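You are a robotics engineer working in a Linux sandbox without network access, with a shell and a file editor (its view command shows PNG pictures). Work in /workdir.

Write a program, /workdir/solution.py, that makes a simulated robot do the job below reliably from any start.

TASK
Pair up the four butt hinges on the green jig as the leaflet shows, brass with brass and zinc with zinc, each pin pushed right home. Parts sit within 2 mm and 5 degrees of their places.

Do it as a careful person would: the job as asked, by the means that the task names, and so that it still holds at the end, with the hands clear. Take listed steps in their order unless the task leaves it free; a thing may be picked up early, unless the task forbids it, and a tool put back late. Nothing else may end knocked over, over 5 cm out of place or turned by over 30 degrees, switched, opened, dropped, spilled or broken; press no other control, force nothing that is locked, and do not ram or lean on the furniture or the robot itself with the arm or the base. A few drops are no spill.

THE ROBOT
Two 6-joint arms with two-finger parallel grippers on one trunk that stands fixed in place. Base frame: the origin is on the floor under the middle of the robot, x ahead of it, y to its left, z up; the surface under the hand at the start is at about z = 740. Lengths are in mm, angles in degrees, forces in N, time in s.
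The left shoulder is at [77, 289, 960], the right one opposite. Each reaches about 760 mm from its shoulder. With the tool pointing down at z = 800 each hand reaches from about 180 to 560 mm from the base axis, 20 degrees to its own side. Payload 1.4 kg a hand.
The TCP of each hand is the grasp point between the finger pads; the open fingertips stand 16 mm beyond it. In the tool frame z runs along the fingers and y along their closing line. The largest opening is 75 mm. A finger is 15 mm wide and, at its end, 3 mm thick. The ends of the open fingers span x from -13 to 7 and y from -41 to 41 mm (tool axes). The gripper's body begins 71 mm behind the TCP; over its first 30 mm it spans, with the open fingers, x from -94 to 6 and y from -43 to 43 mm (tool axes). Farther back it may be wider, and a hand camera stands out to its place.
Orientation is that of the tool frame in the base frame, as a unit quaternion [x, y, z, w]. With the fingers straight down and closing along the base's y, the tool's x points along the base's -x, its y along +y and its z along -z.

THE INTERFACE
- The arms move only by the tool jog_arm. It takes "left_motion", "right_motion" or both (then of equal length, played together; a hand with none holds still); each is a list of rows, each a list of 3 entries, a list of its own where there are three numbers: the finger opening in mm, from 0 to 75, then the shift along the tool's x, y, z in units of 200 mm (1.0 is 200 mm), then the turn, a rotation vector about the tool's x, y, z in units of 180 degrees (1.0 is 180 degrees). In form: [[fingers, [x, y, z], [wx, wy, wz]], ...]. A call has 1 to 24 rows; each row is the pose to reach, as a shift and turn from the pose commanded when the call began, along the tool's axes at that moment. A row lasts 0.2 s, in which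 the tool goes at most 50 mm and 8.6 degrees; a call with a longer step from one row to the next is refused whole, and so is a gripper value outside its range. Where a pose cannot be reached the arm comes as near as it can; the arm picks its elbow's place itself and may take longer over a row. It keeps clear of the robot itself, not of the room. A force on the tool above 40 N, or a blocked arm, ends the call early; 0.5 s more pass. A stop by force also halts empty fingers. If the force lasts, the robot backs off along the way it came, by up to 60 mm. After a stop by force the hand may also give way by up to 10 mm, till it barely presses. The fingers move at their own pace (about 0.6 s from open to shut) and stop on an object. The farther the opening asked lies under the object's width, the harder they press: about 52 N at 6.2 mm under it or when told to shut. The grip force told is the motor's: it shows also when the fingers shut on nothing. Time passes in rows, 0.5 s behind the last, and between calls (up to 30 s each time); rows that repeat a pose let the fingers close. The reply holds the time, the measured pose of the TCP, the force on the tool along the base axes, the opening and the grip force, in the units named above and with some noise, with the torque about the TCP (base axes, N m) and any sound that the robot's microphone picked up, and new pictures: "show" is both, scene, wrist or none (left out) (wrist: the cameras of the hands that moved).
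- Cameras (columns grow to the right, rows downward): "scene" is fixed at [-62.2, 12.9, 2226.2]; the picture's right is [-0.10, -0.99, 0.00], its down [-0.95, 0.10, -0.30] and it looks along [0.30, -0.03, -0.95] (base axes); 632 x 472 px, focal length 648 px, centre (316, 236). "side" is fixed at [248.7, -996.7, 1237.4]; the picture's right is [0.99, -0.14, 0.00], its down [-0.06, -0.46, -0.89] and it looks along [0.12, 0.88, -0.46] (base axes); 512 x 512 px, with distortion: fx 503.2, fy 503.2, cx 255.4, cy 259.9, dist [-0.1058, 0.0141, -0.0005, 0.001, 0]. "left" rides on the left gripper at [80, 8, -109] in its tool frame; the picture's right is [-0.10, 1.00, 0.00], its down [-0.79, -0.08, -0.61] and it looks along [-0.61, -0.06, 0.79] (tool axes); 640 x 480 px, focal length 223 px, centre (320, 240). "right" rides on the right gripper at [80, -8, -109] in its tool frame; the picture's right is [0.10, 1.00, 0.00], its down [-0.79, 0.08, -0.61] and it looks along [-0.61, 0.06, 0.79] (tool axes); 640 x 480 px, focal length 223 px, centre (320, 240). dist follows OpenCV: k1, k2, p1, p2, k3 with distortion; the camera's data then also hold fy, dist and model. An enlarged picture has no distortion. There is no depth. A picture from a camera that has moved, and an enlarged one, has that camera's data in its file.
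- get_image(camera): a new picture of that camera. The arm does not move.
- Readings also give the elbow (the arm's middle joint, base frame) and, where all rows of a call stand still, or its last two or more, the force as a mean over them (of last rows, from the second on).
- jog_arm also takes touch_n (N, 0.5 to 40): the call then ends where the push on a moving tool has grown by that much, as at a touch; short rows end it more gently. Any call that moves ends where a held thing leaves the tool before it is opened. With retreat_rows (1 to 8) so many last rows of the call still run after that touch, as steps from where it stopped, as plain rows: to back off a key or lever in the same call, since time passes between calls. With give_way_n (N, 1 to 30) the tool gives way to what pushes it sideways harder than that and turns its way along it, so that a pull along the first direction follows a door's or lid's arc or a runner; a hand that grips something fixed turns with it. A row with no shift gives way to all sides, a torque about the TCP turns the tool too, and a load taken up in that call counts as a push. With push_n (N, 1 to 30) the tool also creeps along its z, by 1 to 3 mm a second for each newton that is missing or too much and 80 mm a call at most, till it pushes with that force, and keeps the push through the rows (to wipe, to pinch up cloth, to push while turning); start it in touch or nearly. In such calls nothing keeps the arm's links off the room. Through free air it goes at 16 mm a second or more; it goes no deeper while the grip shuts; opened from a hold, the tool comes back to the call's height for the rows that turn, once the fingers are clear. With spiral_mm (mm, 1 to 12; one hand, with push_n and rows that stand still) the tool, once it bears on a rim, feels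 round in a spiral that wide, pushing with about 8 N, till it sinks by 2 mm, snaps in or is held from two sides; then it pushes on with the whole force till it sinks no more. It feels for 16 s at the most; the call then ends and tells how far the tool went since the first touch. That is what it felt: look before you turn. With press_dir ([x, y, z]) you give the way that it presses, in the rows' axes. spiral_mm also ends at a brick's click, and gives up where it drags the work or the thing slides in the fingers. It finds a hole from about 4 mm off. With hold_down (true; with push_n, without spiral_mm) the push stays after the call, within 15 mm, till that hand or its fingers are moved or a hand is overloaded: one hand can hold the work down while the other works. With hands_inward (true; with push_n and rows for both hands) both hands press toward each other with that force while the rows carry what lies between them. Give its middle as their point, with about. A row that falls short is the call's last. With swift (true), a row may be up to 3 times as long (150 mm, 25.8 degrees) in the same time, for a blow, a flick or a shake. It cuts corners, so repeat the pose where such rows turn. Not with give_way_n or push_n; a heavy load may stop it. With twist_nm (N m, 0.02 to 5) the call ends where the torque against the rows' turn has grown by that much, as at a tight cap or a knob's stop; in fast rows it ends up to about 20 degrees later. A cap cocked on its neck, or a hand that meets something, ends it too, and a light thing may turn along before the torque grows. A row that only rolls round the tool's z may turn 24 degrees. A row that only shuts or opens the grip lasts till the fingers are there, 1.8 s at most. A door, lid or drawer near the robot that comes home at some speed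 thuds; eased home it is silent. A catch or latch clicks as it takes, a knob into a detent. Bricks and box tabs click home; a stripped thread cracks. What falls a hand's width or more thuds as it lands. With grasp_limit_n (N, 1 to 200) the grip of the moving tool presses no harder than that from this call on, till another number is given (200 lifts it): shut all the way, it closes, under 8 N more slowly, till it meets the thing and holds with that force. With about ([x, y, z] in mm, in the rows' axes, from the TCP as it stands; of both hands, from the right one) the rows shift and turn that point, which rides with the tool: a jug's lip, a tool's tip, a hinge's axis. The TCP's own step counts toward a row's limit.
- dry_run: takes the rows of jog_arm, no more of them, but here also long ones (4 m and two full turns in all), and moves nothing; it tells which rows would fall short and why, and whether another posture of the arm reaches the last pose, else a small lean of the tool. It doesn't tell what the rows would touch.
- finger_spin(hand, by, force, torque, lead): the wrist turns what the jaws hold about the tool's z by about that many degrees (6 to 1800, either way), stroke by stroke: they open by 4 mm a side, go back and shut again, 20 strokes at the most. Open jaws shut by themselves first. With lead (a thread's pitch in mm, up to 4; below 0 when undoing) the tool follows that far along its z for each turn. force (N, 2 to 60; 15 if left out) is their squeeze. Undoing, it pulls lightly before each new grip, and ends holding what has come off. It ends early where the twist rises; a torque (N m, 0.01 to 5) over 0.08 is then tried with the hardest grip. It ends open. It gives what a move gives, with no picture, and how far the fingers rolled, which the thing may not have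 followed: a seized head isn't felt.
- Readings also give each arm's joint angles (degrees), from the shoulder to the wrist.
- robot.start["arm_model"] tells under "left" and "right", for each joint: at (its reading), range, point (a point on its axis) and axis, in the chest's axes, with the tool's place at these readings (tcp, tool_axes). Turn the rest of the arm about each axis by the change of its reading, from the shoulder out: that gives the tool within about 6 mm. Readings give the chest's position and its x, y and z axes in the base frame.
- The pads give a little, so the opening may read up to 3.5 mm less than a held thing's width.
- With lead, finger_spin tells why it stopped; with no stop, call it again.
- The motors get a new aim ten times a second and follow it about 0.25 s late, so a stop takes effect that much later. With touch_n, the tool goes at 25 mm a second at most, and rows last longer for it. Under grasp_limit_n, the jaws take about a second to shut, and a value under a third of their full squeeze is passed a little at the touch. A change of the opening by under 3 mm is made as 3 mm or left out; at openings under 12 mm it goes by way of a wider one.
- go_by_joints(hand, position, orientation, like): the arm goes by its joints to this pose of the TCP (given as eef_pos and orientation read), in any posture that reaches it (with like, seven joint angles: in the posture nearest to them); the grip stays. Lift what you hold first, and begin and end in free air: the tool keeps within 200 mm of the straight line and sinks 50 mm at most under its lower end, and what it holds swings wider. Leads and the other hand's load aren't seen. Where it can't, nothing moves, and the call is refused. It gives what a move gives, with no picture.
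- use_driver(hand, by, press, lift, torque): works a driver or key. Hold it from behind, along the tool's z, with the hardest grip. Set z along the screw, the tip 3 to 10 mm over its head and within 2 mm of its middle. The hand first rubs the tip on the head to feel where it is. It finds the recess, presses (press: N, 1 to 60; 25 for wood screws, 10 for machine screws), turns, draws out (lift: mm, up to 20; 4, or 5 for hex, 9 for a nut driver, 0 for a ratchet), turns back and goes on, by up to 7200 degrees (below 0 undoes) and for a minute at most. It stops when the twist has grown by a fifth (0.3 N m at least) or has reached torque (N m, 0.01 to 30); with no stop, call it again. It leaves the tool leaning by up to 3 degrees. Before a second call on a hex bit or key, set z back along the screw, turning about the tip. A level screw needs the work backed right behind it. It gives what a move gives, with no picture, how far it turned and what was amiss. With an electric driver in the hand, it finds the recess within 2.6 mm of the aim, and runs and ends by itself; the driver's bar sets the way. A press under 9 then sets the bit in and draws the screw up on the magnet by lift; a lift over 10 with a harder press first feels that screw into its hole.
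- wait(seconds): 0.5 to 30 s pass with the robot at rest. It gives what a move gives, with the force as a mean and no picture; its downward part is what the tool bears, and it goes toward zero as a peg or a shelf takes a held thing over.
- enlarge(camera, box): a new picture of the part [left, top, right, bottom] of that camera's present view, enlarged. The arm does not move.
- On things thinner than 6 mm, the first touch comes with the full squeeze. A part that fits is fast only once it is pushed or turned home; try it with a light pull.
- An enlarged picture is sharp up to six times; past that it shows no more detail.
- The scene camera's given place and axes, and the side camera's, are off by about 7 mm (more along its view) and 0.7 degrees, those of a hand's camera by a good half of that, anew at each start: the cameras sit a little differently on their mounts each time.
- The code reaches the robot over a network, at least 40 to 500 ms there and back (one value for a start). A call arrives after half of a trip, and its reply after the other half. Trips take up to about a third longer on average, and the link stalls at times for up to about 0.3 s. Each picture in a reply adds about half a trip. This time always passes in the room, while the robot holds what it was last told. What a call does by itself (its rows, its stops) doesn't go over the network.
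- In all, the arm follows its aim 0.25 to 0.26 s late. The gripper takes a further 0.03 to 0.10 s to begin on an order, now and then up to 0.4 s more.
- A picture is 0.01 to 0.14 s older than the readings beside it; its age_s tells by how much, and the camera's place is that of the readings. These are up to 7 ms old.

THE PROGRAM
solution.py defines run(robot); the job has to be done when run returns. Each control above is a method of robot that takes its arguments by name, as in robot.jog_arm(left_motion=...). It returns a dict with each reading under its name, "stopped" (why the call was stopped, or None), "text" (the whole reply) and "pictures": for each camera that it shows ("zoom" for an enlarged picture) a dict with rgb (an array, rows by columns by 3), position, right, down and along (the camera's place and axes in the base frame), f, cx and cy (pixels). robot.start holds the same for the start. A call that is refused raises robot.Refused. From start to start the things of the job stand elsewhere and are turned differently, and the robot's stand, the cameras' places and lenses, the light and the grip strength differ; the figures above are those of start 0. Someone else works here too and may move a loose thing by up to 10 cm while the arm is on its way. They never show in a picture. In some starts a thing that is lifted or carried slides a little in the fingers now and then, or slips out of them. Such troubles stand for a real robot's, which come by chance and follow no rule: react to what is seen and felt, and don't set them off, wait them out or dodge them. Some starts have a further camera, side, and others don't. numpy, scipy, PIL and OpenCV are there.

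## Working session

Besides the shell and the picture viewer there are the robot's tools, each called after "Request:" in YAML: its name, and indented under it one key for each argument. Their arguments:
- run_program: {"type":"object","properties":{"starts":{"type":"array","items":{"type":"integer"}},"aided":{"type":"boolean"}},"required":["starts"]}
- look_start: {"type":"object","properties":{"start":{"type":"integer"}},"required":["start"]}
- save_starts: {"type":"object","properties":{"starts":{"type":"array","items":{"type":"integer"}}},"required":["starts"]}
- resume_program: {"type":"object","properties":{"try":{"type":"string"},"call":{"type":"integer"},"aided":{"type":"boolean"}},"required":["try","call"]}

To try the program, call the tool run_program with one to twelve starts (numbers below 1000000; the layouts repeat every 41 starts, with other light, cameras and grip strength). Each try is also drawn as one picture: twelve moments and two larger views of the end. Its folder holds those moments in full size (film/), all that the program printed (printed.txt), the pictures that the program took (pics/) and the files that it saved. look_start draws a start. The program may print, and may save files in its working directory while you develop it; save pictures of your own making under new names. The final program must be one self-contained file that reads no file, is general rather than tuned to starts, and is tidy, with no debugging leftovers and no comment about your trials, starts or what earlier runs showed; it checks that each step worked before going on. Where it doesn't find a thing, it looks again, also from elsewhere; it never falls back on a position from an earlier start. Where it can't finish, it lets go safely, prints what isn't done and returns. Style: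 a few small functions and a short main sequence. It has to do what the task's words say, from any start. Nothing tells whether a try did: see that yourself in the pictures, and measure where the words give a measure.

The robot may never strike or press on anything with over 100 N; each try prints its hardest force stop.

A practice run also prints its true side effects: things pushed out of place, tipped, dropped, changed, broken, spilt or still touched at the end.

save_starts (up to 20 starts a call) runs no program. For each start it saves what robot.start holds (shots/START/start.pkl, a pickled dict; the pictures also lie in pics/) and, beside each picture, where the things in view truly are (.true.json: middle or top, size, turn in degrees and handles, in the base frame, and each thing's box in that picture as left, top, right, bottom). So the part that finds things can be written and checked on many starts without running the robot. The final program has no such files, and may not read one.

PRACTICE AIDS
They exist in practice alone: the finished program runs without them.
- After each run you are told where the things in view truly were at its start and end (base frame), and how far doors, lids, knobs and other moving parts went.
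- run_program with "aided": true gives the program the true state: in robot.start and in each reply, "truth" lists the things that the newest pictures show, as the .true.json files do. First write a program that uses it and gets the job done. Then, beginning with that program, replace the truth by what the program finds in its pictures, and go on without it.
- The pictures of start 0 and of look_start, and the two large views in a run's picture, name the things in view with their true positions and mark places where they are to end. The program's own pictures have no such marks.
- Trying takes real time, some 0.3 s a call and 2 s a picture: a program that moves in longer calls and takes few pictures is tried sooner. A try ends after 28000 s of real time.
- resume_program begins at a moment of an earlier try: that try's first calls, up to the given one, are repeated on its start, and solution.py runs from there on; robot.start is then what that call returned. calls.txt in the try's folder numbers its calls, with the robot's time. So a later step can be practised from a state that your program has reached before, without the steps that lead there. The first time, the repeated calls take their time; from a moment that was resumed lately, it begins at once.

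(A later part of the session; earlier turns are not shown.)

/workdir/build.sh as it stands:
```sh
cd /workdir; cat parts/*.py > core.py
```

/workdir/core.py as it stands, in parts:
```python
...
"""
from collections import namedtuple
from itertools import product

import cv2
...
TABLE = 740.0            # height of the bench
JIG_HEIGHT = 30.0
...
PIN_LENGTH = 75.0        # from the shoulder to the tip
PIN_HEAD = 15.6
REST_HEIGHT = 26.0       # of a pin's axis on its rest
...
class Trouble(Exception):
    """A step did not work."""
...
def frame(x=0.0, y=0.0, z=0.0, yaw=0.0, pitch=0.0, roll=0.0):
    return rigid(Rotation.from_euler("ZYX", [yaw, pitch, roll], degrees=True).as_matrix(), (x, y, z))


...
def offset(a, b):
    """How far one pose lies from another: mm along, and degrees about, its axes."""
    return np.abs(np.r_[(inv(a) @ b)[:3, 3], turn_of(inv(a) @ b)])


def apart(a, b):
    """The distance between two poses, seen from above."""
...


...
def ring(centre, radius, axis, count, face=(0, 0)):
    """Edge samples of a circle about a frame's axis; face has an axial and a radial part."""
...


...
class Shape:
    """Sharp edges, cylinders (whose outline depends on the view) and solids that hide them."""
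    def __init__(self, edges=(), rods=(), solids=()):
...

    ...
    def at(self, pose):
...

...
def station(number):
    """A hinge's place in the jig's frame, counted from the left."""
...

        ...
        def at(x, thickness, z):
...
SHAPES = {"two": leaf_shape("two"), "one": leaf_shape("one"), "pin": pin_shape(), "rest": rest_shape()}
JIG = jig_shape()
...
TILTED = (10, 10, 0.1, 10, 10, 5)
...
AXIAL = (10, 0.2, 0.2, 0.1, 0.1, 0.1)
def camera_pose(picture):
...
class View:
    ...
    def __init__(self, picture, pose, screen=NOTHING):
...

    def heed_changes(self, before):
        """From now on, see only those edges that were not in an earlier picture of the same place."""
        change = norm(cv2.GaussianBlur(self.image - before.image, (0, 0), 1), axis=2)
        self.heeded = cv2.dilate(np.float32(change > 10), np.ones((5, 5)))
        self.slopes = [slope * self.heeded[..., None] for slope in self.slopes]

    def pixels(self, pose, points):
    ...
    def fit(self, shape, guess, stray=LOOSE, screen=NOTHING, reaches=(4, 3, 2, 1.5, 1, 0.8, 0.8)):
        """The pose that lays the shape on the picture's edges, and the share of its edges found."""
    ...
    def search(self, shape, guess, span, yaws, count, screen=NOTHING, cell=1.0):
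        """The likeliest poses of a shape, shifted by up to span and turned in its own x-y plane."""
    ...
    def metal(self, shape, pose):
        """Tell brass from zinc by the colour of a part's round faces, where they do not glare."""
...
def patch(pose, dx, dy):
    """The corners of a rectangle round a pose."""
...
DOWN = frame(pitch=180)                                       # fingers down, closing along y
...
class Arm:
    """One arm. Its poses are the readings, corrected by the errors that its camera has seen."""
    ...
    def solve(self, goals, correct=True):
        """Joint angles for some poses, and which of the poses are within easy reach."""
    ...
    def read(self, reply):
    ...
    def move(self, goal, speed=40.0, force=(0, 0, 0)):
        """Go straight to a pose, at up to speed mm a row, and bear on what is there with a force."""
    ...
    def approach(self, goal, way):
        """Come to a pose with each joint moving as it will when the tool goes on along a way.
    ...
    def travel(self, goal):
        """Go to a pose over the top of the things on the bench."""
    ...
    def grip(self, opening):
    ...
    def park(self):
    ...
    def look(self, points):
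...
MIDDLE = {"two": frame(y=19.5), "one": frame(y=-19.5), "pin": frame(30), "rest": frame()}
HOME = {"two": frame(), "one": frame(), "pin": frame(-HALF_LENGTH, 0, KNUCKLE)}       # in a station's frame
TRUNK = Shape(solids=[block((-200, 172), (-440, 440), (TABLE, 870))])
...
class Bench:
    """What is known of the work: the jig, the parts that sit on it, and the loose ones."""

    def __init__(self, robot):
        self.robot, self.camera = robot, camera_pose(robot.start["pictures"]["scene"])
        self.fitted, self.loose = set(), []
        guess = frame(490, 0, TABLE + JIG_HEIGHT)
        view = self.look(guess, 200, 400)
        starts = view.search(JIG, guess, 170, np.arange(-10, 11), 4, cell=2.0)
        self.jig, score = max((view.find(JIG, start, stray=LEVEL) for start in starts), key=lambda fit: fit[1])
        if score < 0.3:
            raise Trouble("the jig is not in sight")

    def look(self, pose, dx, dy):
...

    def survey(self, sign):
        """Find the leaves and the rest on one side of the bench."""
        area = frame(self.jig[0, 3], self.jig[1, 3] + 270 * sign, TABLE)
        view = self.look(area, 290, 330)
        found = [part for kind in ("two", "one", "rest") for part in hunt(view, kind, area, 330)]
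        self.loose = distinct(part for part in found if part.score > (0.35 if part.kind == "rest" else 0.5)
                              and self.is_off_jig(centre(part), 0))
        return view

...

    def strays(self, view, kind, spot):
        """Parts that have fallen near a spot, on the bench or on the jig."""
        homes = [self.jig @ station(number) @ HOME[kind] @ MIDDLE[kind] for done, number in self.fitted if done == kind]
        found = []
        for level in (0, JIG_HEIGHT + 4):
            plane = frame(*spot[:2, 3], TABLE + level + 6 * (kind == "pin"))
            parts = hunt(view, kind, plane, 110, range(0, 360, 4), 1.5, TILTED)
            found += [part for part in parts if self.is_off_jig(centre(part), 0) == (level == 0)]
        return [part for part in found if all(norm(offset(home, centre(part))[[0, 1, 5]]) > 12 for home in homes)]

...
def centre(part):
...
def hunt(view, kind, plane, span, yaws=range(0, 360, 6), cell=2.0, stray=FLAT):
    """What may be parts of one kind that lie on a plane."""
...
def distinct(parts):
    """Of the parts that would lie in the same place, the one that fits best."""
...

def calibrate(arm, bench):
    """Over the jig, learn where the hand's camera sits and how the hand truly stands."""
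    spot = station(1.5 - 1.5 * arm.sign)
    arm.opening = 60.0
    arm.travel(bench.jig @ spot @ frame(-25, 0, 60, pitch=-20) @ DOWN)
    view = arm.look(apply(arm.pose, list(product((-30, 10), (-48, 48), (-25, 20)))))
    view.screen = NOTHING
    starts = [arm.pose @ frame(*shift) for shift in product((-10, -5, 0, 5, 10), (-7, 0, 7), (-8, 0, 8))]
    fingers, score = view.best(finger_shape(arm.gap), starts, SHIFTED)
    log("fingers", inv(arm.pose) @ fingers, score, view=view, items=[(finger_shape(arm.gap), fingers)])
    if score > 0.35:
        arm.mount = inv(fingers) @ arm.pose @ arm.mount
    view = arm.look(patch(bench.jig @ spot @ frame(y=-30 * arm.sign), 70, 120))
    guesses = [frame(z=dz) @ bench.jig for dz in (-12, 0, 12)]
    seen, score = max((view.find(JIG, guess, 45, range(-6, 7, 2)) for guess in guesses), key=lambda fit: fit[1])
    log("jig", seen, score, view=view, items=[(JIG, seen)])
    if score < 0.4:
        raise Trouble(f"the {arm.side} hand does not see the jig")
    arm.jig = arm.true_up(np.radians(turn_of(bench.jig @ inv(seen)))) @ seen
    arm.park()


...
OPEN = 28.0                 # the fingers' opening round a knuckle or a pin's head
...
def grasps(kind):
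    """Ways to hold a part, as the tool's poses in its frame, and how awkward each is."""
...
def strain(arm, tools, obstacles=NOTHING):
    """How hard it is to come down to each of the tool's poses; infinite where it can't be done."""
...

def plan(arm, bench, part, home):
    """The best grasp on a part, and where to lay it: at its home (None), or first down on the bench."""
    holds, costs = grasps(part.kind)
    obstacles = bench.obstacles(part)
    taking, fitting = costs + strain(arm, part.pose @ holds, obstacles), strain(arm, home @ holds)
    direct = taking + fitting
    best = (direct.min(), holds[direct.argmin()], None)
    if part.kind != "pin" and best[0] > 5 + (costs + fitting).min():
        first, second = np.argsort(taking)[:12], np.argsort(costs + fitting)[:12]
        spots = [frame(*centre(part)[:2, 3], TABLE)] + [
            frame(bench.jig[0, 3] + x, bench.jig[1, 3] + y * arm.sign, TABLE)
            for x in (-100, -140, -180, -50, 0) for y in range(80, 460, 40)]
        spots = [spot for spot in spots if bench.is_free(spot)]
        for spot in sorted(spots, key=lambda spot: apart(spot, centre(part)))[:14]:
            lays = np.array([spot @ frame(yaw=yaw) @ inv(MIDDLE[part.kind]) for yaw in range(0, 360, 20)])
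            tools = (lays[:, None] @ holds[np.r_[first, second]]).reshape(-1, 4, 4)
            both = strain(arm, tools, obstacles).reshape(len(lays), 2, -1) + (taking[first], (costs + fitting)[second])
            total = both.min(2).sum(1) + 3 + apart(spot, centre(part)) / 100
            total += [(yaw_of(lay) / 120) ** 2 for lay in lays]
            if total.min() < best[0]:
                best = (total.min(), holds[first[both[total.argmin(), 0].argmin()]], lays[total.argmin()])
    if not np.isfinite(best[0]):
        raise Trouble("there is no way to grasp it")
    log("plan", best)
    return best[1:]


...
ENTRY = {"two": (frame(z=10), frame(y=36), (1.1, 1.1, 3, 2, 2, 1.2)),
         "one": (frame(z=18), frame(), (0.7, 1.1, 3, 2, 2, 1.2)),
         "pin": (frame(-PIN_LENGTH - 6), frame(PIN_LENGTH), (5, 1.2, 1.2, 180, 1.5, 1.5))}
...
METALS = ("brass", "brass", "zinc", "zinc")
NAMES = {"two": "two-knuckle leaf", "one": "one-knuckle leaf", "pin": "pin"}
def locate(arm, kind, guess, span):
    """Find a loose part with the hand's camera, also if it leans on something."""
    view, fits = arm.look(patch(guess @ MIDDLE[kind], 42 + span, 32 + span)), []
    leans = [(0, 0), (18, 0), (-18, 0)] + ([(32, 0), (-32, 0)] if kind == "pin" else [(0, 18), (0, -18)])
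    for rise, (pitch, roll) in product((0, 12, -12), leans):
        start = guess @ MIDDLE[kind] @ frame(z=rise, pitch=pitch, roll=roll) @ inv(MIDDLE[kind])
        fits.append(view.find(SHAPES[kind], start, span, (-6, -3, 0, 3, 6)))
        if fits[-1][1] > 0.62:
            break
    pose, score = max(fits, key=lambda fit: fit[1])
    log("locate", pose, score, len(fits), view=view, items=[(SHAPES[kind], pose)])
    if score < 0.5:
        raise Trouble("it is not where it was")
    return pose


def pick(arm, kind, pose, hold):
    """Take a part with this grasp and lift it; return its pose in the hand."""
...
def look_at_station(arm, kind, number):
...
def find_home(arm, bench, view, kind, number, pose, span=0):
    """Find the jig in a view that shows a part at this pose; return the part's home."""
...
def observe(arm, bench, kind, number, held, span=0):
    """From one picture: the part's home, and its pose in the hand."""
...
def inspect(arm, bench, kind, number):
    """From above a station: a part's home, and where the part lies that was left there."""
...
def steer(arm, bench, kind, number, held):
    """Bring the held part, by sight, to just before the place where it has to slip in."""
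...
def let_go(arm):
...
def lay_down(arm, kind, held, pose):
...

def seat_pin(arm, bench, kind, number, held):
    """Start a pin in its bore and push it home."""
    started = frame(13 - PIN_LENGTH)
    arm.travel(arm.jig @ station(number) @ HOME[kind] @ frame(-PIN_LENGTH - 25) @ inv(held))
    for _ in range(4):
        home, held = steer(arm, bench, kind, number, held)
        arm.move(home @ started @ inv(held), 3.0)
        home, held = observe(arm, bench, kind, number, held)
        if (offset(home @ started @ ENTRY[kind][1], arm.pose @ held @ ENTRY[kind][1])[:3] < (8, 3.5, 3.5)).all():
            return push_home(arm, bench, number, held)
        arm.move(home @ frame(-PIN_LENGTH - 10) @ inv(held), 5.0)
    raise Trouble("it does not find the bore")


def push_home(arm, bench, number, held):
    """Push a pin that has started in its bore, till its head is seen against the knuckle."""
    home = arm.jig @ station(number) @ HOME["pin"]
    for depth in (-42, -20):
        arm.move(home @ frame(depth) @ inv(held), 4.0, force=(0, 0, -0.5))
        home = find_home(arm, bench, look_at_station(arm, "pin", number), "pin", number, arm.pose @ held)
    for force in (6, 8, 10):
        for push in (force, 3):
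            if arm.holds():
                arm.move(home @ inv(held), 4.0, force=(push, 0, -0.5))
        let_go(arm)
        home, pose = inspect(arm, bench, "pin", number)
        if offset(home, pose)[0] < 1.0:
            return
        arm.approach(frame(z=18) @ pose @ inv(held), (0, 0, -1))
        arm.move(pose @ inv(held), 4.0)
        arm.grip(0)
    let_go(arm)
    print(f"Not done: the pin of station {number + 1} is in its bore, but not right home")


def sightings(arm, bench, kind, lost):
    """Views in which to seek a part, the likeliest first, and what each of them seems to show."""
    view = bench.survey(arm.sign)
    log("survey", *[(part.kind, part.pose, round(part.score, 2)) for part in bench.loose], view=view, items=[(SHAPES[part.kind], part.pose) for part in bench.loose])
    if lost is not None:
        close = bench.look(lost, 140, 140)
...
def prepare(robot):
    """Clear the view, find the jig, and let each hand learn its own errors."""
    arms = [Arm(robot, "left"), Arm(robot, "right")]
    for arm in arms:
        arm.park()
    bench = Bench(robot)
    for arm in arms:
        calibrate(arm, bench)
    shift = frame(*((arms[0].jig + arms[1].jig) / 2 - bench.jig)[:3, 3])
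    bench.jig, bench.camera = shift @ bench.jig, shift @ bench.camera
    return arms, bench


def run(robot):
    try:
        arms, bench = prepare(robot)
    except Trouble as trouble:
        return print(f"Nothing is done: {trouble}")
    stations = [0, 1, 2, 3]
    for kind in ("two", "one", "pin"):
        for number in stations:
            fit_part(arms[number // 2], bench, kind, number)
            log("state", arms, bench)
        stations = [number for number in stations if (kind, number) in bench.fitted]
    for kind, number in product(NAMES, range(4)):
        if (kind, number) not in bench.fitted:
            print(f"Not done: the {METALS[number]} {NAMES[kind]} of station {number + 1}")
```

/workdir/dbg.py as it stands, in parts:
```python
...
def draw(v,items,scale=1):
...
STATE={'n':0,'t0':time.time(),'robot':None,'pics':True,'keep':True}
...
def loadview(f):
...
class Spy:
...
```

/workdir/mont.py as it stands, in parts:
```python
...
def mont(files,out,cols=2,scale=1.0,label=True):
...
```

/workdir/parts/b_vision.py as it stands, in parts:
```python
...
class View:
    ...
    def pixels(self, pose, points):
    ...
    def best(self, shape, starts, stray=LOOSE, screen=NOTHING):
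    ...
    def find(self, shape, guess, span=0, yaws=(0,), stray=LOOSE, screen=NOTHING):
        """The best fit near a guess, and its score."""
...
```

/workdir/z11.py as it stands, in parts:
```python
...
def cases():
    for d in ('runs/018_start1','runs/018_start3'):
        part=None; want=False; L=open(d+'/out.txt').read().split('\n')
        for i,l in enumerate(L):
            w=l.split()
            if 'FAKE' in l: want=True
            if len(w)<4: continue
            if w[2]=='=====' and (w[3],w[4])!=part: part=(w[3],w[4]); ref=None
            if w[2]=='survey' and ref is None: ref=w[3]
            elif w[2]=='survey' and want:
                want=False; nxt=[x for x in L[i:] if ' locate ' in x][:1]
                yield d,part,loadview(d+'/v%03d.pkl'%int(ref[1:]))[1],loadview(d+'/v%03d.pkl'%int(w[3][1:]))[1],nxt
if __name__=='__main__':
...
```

View /workdir/m.png

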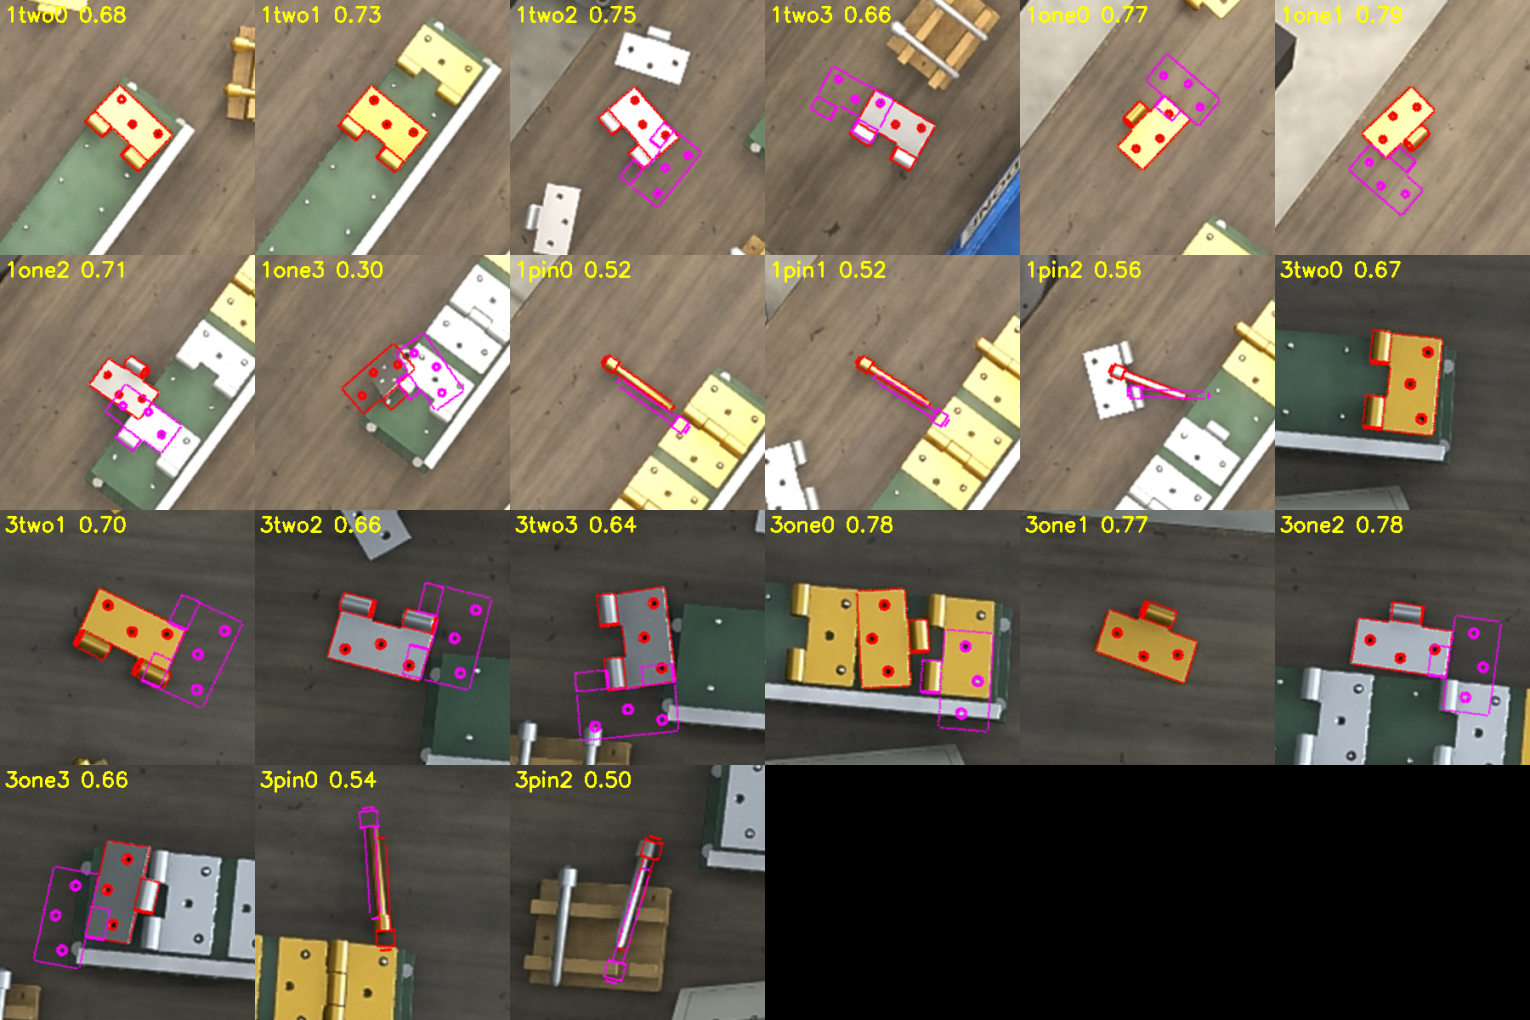

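```bash
cd /workdir && cat > z13.py <<'EOF'
from dbg import *
import glob
for d in sorted(glob.glob('runs/01[78]_*')):
    part=None; out=[]; emp=[]
    for l in open(d+'/out.txt'):
        w=l.split()
        if len(w)<4: continue
        if w[2]=='=====': part=(w[3],int(w[4]))
        if w[2]=='locate' and part[0]=='pin' and len(out)<8:
            _,v,it=loadview(d+'/v%03d.pkl'%int(w[3][1:])); pose=it[0][1]
            rev=pose@MIDDLE['pin']@frame(yaw=180)@inv(MIDDLE['pin'])
            out.append('%s/%.2f'%(w[-2],v.find(SHAPES['pin'],rev,22,(-6,-3,0,3,6))[1]))
        if w[2]=='home' and part[0]=='one': last=w[3]
        if w[2]=='inspect' and part[0]=='one':
            _,v,it=loadview(d+'/v%03d.pkl'%int(last[1:])); jig=it[0][1]
            work=it[0][0]+SHAPES['one'].at(station(part[1])); home=jig@station(part[1])@HOME['pin']
            pose,s=v.best(SHAPES['pin'],[home@frame(-x) for x in range(0,72,3)],AXIAL,work.at(jig)); emp.append('%.2f@%.0f'%(s,(inv(home)@pose)[0,3]))
    print(d,'true/rev',out,'\n   empty',emp)
EOF
python3 z13.py; grep -h "inspect" runs/01[678]*/out.txt | awk '$0~/./' | grep -n "" | head -0; for d in runs/017_start[249]; do awk '/===== /{k=$4} /inspect/{if(k=="pin")print $0}' $d/out.txt; done
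```

```text
runs/017_start1 true/rev ['r0.0)/0.40', 'r0.0)/0.49'] 
   empty ['0.34@-1']
runs/017_start2 true/rev ['r-0.0)/0.40', 'r-0.0)/0.45', 'r-0.0)/0.46', 'r-0.0)/0.36', 'r-0.0)/0.54', 'r-0.0)/0.62', 'r-0.0)/0.55', 'r-0.0)/0.44'] 
   empty ['0.28@-1', '0.21@1', '0.36@-0', '0.34@-0']
runs/017_start4 true/rev ['r0.0)/0.45', 'r0.0)/0.37', 'r0.0)/0.41', 'r0.0)/0.35', 'r-0.0)/0.49', 'r-0.0)/0.63', 'r-0.0)/0.48', 'r-0.0)/0.64'] 
   empty ['0.23@1', '0.16@1', '0.21@1', '0.19@1']
runs/017_start9 true/rev ['r-0.0)/0.47', 'r-0.0)/0.44', 'r-0.0)/0.44', 'r-0.0)/0.41', 'r-0.0)/0.56', 'r-0.0)/0.53', 'r-0.0)/0.56', 'r-0.0)/0.54'] 
   empty ['0.19@0', '0.31@-0', '0.29@-0', '0.33@-0']
runs/018_start1 true/rev ['0.79/0.44', '0.83/0.60', '0.77/0.45', '0.83/0.48', '0.91/0.51', '0.90/0.55', '0.87/0.51', '0.92/0.48'] 
   empty ['0.29@-1', '0.34@-0', '0.20@-10', '0.22@1']
runs/018_start3 true/rev ['0.86/0.48', '0.83/0.45', '0.87/0.48', '0.84/0.51', '0.83/0.49', '0.86/0.59', '0.82/0.52', '0.87/0.46'] 
   empty ['0.22@-17', '0.28@1', '0.25@-1', '0.25@-1']
 673 c352 inspect #165 (-0.9 -0.1 -0.0|y0.0 p0.0 r0.0) 0.60
 691 c360 inspect #167 (-0.8 -0.1 -0.0|y0.0 p0.0 r0.0) 0.68
 710 c368 inspect #169 (-0.7 -0.1 -0.0|y0.0 p0.0 r0.0) 0.60
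 781 c398 inspect #184 (-0.5 -0.2 -0.0|y0.0 p0.0 r0.0) 0.61
 846 c429 inspect #199 (-0.3 -0.3 -0.0|y0.0 p0.0 r0.0) 0.67
 916 c462 inspect #216 (-0.4 -0.3 -0.0|y0.0 p-0.0 r-0.0) 0.66
 652 c332 inspect #203 (-0.4 -0.2 0.0|y0.0 p0.0 r0.0) 0.51
 722 c362 inspect #218 (-0.2 -0.3 0.0|y0.0 p-0.0 r-0.0) 0.50
 834 c407 inspect #245 (-0.4 -0.2 -0.0|y0.0 p0.0 r0.0) 0.42
 907 c437 inspect #260 (-0.4 -0.3 -0.0|y0.0 p0.0 r-0.0) 0.49
 613 c331 inspect #177 (-0.7 -0.3 0.0|y0.0 p0.0 r0.0) 0.54
 680 c363 inspect #194 (-0.4 -0.4 0.0|y0.0 p0.0 r0.0) 0.52
 757 c396 inspect #211 (-0.3 -0.4 -0.0|y0.0 p-0.0 r-0.0) 0.64
 824 c426 inspect #226 (-0.6 -0.3 -0.0|y0.0 p0.0 r0.0) 0.62
```

```bash
cd /workdir && cat > z14.py <<'EOF'
from dbg import *
from mont import mont
import glob
S=SHAPES['pin']
A=Shape([ring((-PIN_HEAD,0,0),4.0,0,20),ring((-12.5,0,0),7.0,0,32)],S.rods,S.solids)
B=Shape([],S.rods[:1]*3,S.solids)
def sc(v,shape,pose,screen): return v.fit(shape,pose,(.3,.3,.3,.1,.1,.1),screen,reaches=(.8,.8))[1]
ims=[]
for d in sorted(glob.glob('runs/01[678]_*')):
    part=('pin',0); tr=[]; emp=[]
    for l in open(d+'/out.txt'):
        w=l.split()
        if len(w)<4: continue
        if w[2]=='=====': part=(w[3],int(w[4]))
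        if w[2]=='home': last=w[3]
        if w[2]=='inspect' and part[0]=='pin':
            _,v,it=loadview(d+'/v%03d.pkl'%int(w[3][1:])); _,pose,screen=it[0]
            tr.append('%s/%.2f/%.2f'%(w[-1],sc(v,A,pose,screen),sc(v,B,pose,screen)))
            im=draw(v,it,3); c=v.pixels(pose,[[-5,0,0]])[0]*3; ims.append(cv2.getRectSubPix(im,(330,330),tuple(map(float,c))))
        if w[2]=='inspect' and part[0]=='one':
            _,v,it=loadview(d+'/v%03d.pkl'%int(last[1:])); jig=it[0][1]
            screen=(it[0][0]+SHAPES['one'].at(station(part[1]))).at(jig); home=jig@station(part[1])@HOME['pin']
            emp.append('%.2f/%.2f/%.2f'%tuple(sc(v,s,home,screen) for s in (S,A,B)))
    print(d,'true',tr,'\n   empty',emp)
mont(ims,'m.png',6,.7)
EOF
python3 z14.py
```

```text
runs/016_start0 true ['0.59/0.60/0.68', '0.52/0.52/0.56', '0.66/0.72/0.74'] 
   empty []
runs/017_start1 true ['0.61/0.66/0.63'] 
   empty ['0.11/0.11/0.00']
runs/017_start2 true ['0.60/0.62/0.74', '0.68/0.70/0.69', '0.60/0.66/0.70', '0.61/0.63/0.67', '0.67/0.72/0.75', '0.66/0.74/0.81'] 
   empty ['0.07/0.07/0.02', '0.16/0.16/0.24', '0.24/0.24/0.31', '0.32/0.18/0.23']
runs/017_start4 true ['0.51/0.54/0.77', '0.50/0.55/0.70', '0.42/0.58/0.63', '0.49/0.54/0.71'] 
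   empty ['0.06/0.06/0.00', '0.23/0.03/0.00', '0.30/0.22/0.20', '0.15/0.15/0.19']
runs/017_start9 true ['0.54/0.59/0.57', '0.52/0.58/0.57', '0.64/0.70/0.83', '0.62/0.69/0.93'] 
   empty ['0.16/0.16/0.00', '0.31/0.15/0.07', '0.21/0.21/0.23', '0.29/0.29/0.24']
runs/018_start1 true ['0.54/0.57/0.69', '0.58/0.56/0.70', '0.32/0.36/0.64'] 
   empty ['0.13/0.13/0.08', '0.31/0.15/0.11', '0.14/0.14/0.16', '0.19/0.19/0.17']
runs/018_start3 true ['0.63/0.67/0.80', '0.55/0.60/0.87'] 
   empty ['0.18/0.18/0.15', '0.16/0.16/0.00', '0.20/0.20/0.12', '0.08/0.08/0.07']
```

View /workdir/m.png

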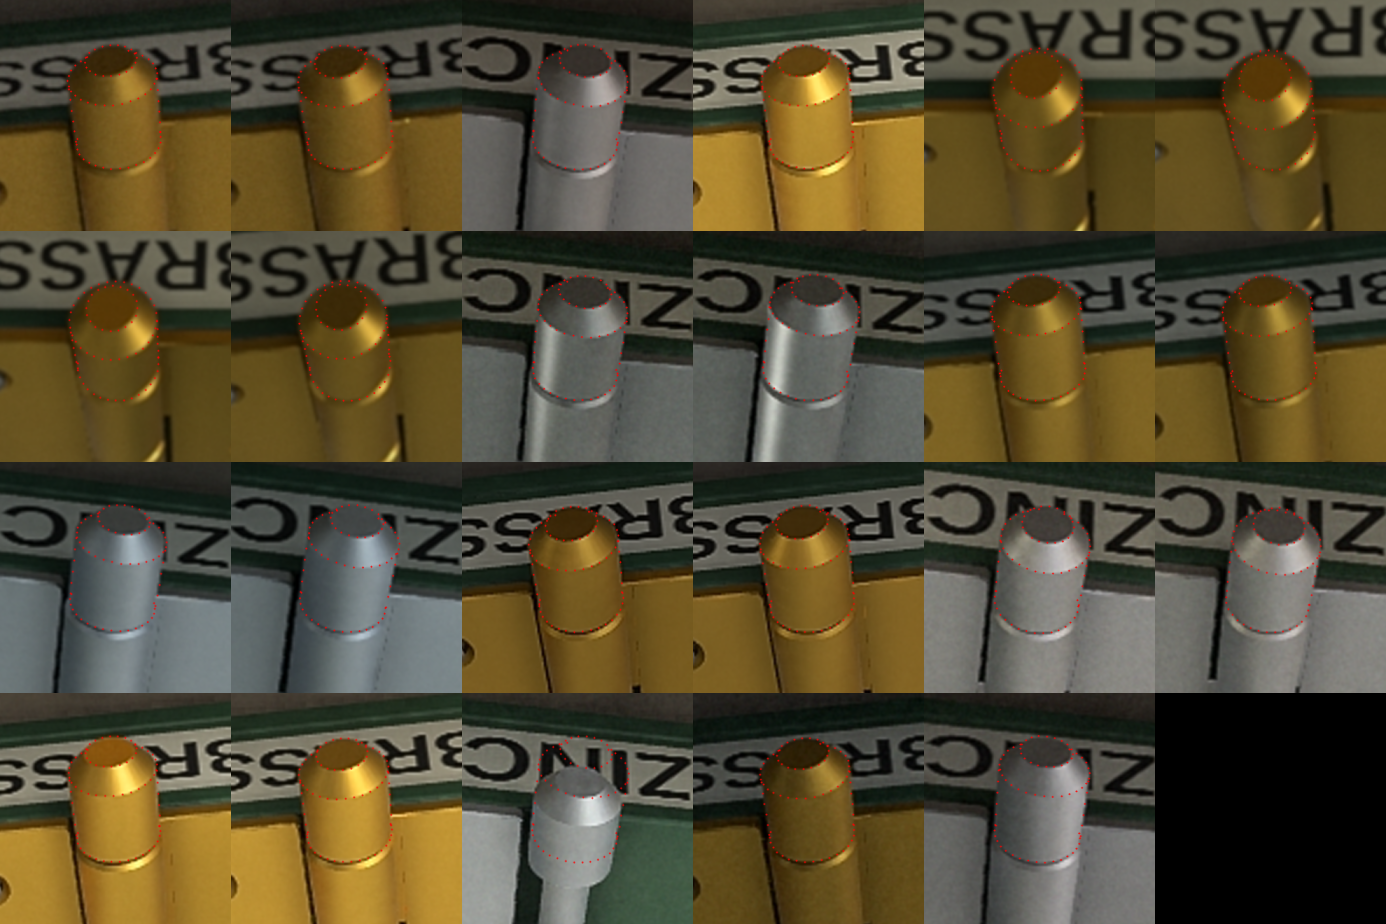

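```bash
cd /workdir && python3 - <<'EOF'
def sub(p,a,b):
    s=open(p).read(); assert s.count(a)==1,(p,a,s.count(a)); open(p,'w').write(s.replace(a,b))
V,A,B,J,G=('parts/%s.py'%n for n in('b_vision','c_arm','d_bench','e_job','a_geometry'))
sub(G,'from collections import namedtuple\n','from collections import namedtuple\nfrom copy import copy\n')
sub(V,'''    def heed_changes(self, before):
        """From now on, see only those edges that were not in an earlier picture of the same place."""
        change = norm(cv2.GaussianBlur(self.image - before.image, (0, 0), 1), axis=2)
        self.heeded = cv2.dilate(np.float32(change > 10), np.ones((5, 5)))
        self.slopes = [slope * self.heeded[..., None] for slope in self.slopes]
''','''    def since(self, before):
        """This view, blind to all that has stayed the same since an earlier one of the same place."""
        view, change = copy(self), norm(cv2.GaussianBlur(self.image - before.image, (0, 0), 1), axis=2)
        view.heeded = cv2.dilate(np.float32(change > 10), np.ones((5, 5)))
        view.slopes = [slope * view.heeded[..., None] for slope in self.slopes]
        return view
''')
sub(B,'''HOME = {''','''LYING = {"two": frame(), "one": frame(), "pin": frame(z=7)}                            # on a flat top
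HOME = {''')
sub(B,'''    def __init__(self, robot):
        self.robot, self.camera = robot, camera_pose(robot.start["pictures"]["scene"])
        self.fitted, self.loose = set(), []
        guess = frame(490, 0, TABLE + JIG_HEIGHT)
        view = self.look(guess, 200, 400)
        starts = view.search(JIG, guess, 170, np.arange(-10, 11), 4, cell=2.0)
''','''    def __init__(self, robot, span):
        self.robot, self.camera = robot, camera_pose(robot.start["pictures"]["scene"])
        self.fitted, self.loose = set(), []
        guess = frame(490, 0, TABLE + JIG_HEIGHT)
        view = self.look(guess, span + 30, span + 230)
        starts = view.search(JIG, guess, span, np.arange(-(span // 17), span // 17 + 1), 4, cell=2.0)
''')
sub(B,'''    def survey(self, sign):
        """Find the leaves and the rest on one side of the bench."""
        area = frame(self.jig[0, 3], self.jig[1, 3] + 270 * sign, TABLE)
        view = self.look(area, 290, 330)
        found = [part for kind in ("two", "one", "rest") for part in hunt(view, kind, area, 330)]
''','''    def side(self, sign):
        return frame(self.jig[0, 3], self.jig[1, 3] + 270 * sign, TABLE)

    def survey(self, sign):
        """Find the leaves and the rest on one side of the bench."""
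        view = self.look(self.side(sign), 290, 330)
        found = [part for kind in ("two", "one", "rest") for part in hunt(view, kind, self.side(sign), 330)]
''')
sub(B,'''    def strays(self, view, kind, spot):
        """Parts that have fallen near a spot, on the bench or on the jig."""
        homes = [self.jig @ station(number) @ HOME[kind] @ MIDDLE[kind] for done, number in self.fitted if done == kind]
        found = []
        for level in (0, JIG_HEIGHT + 4):
            plane = frame(*spot[:2, 3], TABLE + level + 6 * (kind == "pin"))
            parts = hunt(view, kind, plane, 110, range(0, 360, 4), 1.5, TILTED)
''','''    def strays(self, view, kind, spot, span, levels=(0,)):
        """Parts that have fallen near a spot: on the bench, or at a higher level on the jig."""
        homes = [self.jig @ station(number) @ HOME[kind] @ MIDDLE[kind] for done, number in self.fitted if done == kind]
        found = []
        for level in levels:
            parts = hunt(view, kind, frame(z=level) @ spot @ LYING[kind], span, range(0, 360, 5), 2.0, TILTED)
''')
sub(B,'''def calibrate(arm, bench):''','''def calibrate(arm, bench, height):''')
sub(B,'''frame(-25, 0, 60, pitch=-20)''','''frame(-25, 0, height, pitch=-20)''')
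sub(B,'''def plan(arm, bench, part, home):
    """The best grasp on a part, and where to lay it: at its home (None), or first down on the bench."""
    holds, costs = grasps(part.kind)
    obstacles = bench.obstacles(part)
    taking, fitting = costs + strain(arm, part.pose @ holds, obstacles), strain(arm, home @ holds)
''','''def plan(arm, bench, part, goals):
    """The best grasp for taking a part to its goals, and where to lay it down on the way, if anywhere."""
    holds, costs = grasps(part.kind)
    obstacles = bench.obstacles(part)
    taking = costs + strain(arm, part.pose @ holds, obstacles)
    fitting = np.max([strain(arm, goal @ holds) for goal in goals], 0)
''')
sub(B,'''    if part.kind != "pin" and best[0] > 5 + (costs + fitting).min():''','''    if best[0] > (30 if part.kind == "pin" else 5) + (costs + fitting).min():''')
sub(B,'''            lays = np.array([spot @ frame(yaw=yaw) @ inv(MIDDLE[part.kind]) for yaw in range(0, 360, 20)])
''','''            lying = LYING[part.kind] @ inv(MIDDLE[part.kind])
            lays = np.array([spot @ frame(yaw=yaw) @ lying for yaw in range(0, 360, 20)])
''')
sub(J,'''    leans = [(0, 0), (18, 0), (-18, 0)] + ([(32, 0), (-32, 0)] if kind == "pin" else [(0, 18), (0, -18)])
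    for rise, (pitch, roll) in product((0, 12, -12), leans):
        start = guess @ MIDDLE[kind] @ frame(z=rise, pitch=pitch, roll=roll) @ inv(MIDDLE[kind])
        fits.append(view.find(SHAPES[kind], start, span, (-6, -3, 0, 3, 6)))
        if fits[-1][1] > 0.62:
            break
''','''    turns = [(0, 0, 0), (0, 20, 0), (0, -20, 0)] + ([(180, 0, 0)] if kind == "pin" else [(0, 0, 20), (0, 0, -20)])
    for rise, turn in product((0, 14, -12, 28), turns):
        start = frame(z=rise) @ guess @ MIDDLE[kind] @ frame(0, 0, 0, *turn) @ inv(MIDDLE[kind])
        fits.append(view.find(SHAPES[kind], start, span, (-6, -3, 0, 3, 6)))
        if fits[-1][1] > 0.67:
            break
''')
sub(J,'''    if score < 0.5:
        raise Trouble("it is not where it was")''','''    if score < 0.58:
        raise Trouble("it is not where it was")''')
s=open(J).read()
a=s.index('def seat_pin'); b=s.index('def run(robot)')
s=s[:a]+'''def seat_pin(arm, bench, kind, number, held):
    """Start a pin in its bore and push it home."""
    started, tip, clear = frame(13 - PIN_LENGTH), frame(PIN_LENGTH), frame(-PIN_LENGTH - 18)
    arm.travel(arm.jig @ station(number) @ HOME[kind] @ clear @ inv(held))
    for _ in range(4):
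        home, held = steer(arm, bench, kind, number, held)
        arm.move(home @ started @ inv(held), 3.0)
        with suppress(Trouble):
            if arm.holds():
                home, held = observe(arm, bench, kind, number, held)
            if not arm.holds() or (offset(home @ started @ tip, arm.pose @ held @ tip)[:3] < (8, 3.5, 3.5)).all():
                break
        arm.move(home @ clear @ inv(held), 5.0)
    else:
        raise Trouble("it does not find the bore")
    push_home(arm, bench, number, home, held)


def push_home(arm, bench, number, home, held):
    """Push a pin that has started in its bore, till its head is seen against the knuckle."""
    for depth in (-42, -20):
        if arm.holds():
            arm.move(home @ frame(depth) @ inv(held), 4.0, force=(0, 0, -0.5))
            with suppress(Trouble):
                home = find_home(arm, bench, look_at_station(arm, "pin", number), "pin", number, arm.pose @ held)
    for force in (6, 8, 10):
        for push in (force, 3):
            if arm.holds():
                arm.move(home @ inv(held), 4.0, force=(push, 0, -0.5))
        let_go(arm)
        home, pose = inspect(arm, bench, "pin", number)
        if offset(home, pose)[0] < 1.0:
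            return
        arm.approach(frame(z=18) @ pose @ inv(held), (0, 0, -1))
        arm.move(pose @ inv(held), 4.0)
        arm.grip(0)
    let_go(arm)
    print(f"Not done: the pin of station {number + 1} is in its bore, but not right home")


def sightings(arm, bench, kind, survey):
    """Views in which to seek a part, the likeliest first, and what each of them seems to show."""
    yield survey, [part for part in bench.loose if part.kind == kind]
    for rest in (part for part in bench.loose if (part.kind, kind) == ("rest", "pin")):
        view = bench.look(rest.pose, 70, 70)
        yield view, hunt(view, kind, rest.pose @ frame(z=REST_HEIGHT), 60, (-4, 0, 4, 176, 180, 184), 1.0)
    spots = [frame(x, y * arm.sign, TABLE) for y in (250, 50, 450) for x in (340, 520, 700)]
    for spot in spots:
        view = bench.look(spot, 140, 140)
        yield view, bench.strays(view, kind, spot, 110)
    for spot in spots:
        if arm.solve(frame(z=170) @ spot @ DOWN)[1][0]:
            arm.opening = 75.0
            arm.travel(frame(z=170) @ spot @ DOWN)
            view = arm.look(patch(spot, 140, 140))
            yield view, bench.strays(view, kind, spot, 110)


def candidates(arm, bench, kind, metal, surveys):
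    """Where a part may lie: first of all where one has turned up since the first survey."""
    if len(surveys) > 1:
        parts = bench.strays(surveys[-1].since(surveys[0]), kind, bench.side(arm.sign), 330, (0, JIG_HEIGHT + 4))
        log("strays", *[(part.pose, part.score) for part in distinct(parts)], view=surveys[-1], items=[(SHAPES[kind], part.pose) for part in distinct(parts)[:1]])
        yield from (part for part in distinct(parts)[:1] if part.score > 0.3)
    for view, parts in sightings(arm, bench, kind, surveys[-1]):
        log("parts", *[(part.pose, part.score, view.metal(SHAPES[kind], part.pose)) for part in distinct(parts) if part.score > 0.3], view=view, items=[(SHAPES[kind], part.pose) for part in distinct(parts) if part.score > 0.3])
        parts = [part for part in distinct(parts) if part.score > 0.5 and view.metal(SHAPES[kind], part.pose) == metal]
        yield from sorted(parts, key=lambda part: apart(part.pose, bench.jig))


def fetch(arm, bench, part, home):
    """Take a part so that it can go to its home, if need be by way of a better place on the bench."""
    bench.loose = [other for other in bench.loose if other.kind == "rest" or apart(centre(other), centre(part)) > 30]
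    for _ in range(5):
        hold, lay = plan(arm, bench, part, [home, home @ ENTRY[part.kind][0]])
        arm.opening = OPEN
        arm.travel(frame(z=45) @ part.pose @ hold)
        pose = locate(arm, part.kind, part.pose, 22)
        if offset(part.pose, pose)[[2, 4, 5] if part.kind == "pin" else [2, 3, 4, 5]].max() < 10:
            held = pick(arm, part.kind, pose, hold)
            if lay is None:
                return held
            lay_down(arm, part.kind, held, pose := lay)
        part = part._replace(pose=pose)
    raise Trouble("there is no good way to grasp it")


def withdraw(arm):
    """Put back what the hand still holds, and take the hand out of the way."""
    if arm.holds():
        arm.rise(TABLE + 80)
        arm.move(frame(z=60) @ arm.taken, 20.0)
        arm.move(arm.taken, 6.0, force=(0, 0, -1.0))
    if arm.opening == 0:
        let_go(arm)
    arm.park()


def fit_part(arm, bench, kind, number):
    """Bring one part to its place on the jig, trying again where a step does not work."""
    surveys, tried = [], []
    for _ in range(8):
        try:
            log("=====", kind, number)
            surveys.append(bench.survey(arm.sign))
            log("survey", *[(part.kind, part.pose, round(part.score, 2)) for part in bench.loose], view=surveys[-1], items=[(SHAPES[part.kind], part.pose) for part in bench.loose])
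            part = next((part for part in candidates(arm, bench, kind, METALS[number], surveys)
                         if sum(apart(centre(part), spot) < 10 for spot in tried) < 3), None)
            if part is None:
                return
            tried.append(centre(part))
            held = fetch(arm, bench, part, arm.jig @ station(number) @ HOME[kind])
            (seat_pin if kind == "pin" else seat_leaf)(arm, bench, kind, number, held)
            bench.fitted.add((kind, number))
            return
        except (Trouble, arm.robot.Refused) as trouble:
            print(f"station {number + 1}, {METALS[number]} {NAMES[kind]}: {trouble}")
        finally:
            withdraw(arm)


def prepare(robot, arms):
    """Clear the view, find the jig, and let each hand learn its own errors."""
    for span, height in ((170, 60), (170, 80), (260, 70)):
        try:
            for arm in arms:
                arm.park()
            bench = Bench(robot, span)
            for arm in arms:
                calibrate(arm, bench, height)
            if apart(bench.jig, Bench(robot, span).jig) > 5:
                raise Trouble("the jig has moved")
            shift = frame(*((arms[0].jig + arms[1].jig) / 2 - bench.jig)[:3, 3])
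            bench.jig, bench.camera = shift @ bench.jig, shift @ bench.camera
            return bench
        except Trouble as trouble:
            print(trouble)
    return None


'''+s[b:]
s=s.replace('''    try:
        arms, bench = prepare(robot)
    except Trouble as trouble:
        return print(f"Nothing is done: {trouble}")
''','''    arms = [Arm(robot, "left"), Arm(robot, "right")]
    bench = prepare(robot, arms)
    if bench is None:
        return print("Not done: any of the hinges")
''')
open(J,'w').write(s)
sub(G,'from copy import copy\n','from contextlib import suppress\nfrom copy import copy\n')
EOF
sh build.sh; python3 -c "import dbg"; python3 -m pyflakes core.py 2>/dev/null | grep -v "'log'"; ls runs/017_start9/*.pkl | grep state
```

```text
runs/017_start9/state117.pkl
runs/017_start9/state157.pkl
runs/017_start9/state199.pkl
runs/017_start9/state243.pkl
runs/017_start9/state278.pkl
runs/017_start9/state303.pkl
runs/017_start9/state333.pkl
runs/017_start9/state366.pkl
runs/017_start9/state398.pkl
runs/017_start9/state428.pkl
runs/017_start9/state47.pkl
runs/017_start9/state90.pkl
```

```bash
cd /workdir && df -h . | tail -1 && du -sh runs && nproc && cat > solution.py <<'EOF'
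import sys,pickle; sys.path.insert(0,'/workdir')
from dbg import *
def run(robot):
    robot=Spy(robot)
    core.run(robot)
    print('real',time.time()-STATE['t0'])
EOF
```

```text
/dev/vda        252G  3.9G   78G   5% /
2.4G	runs
2
```

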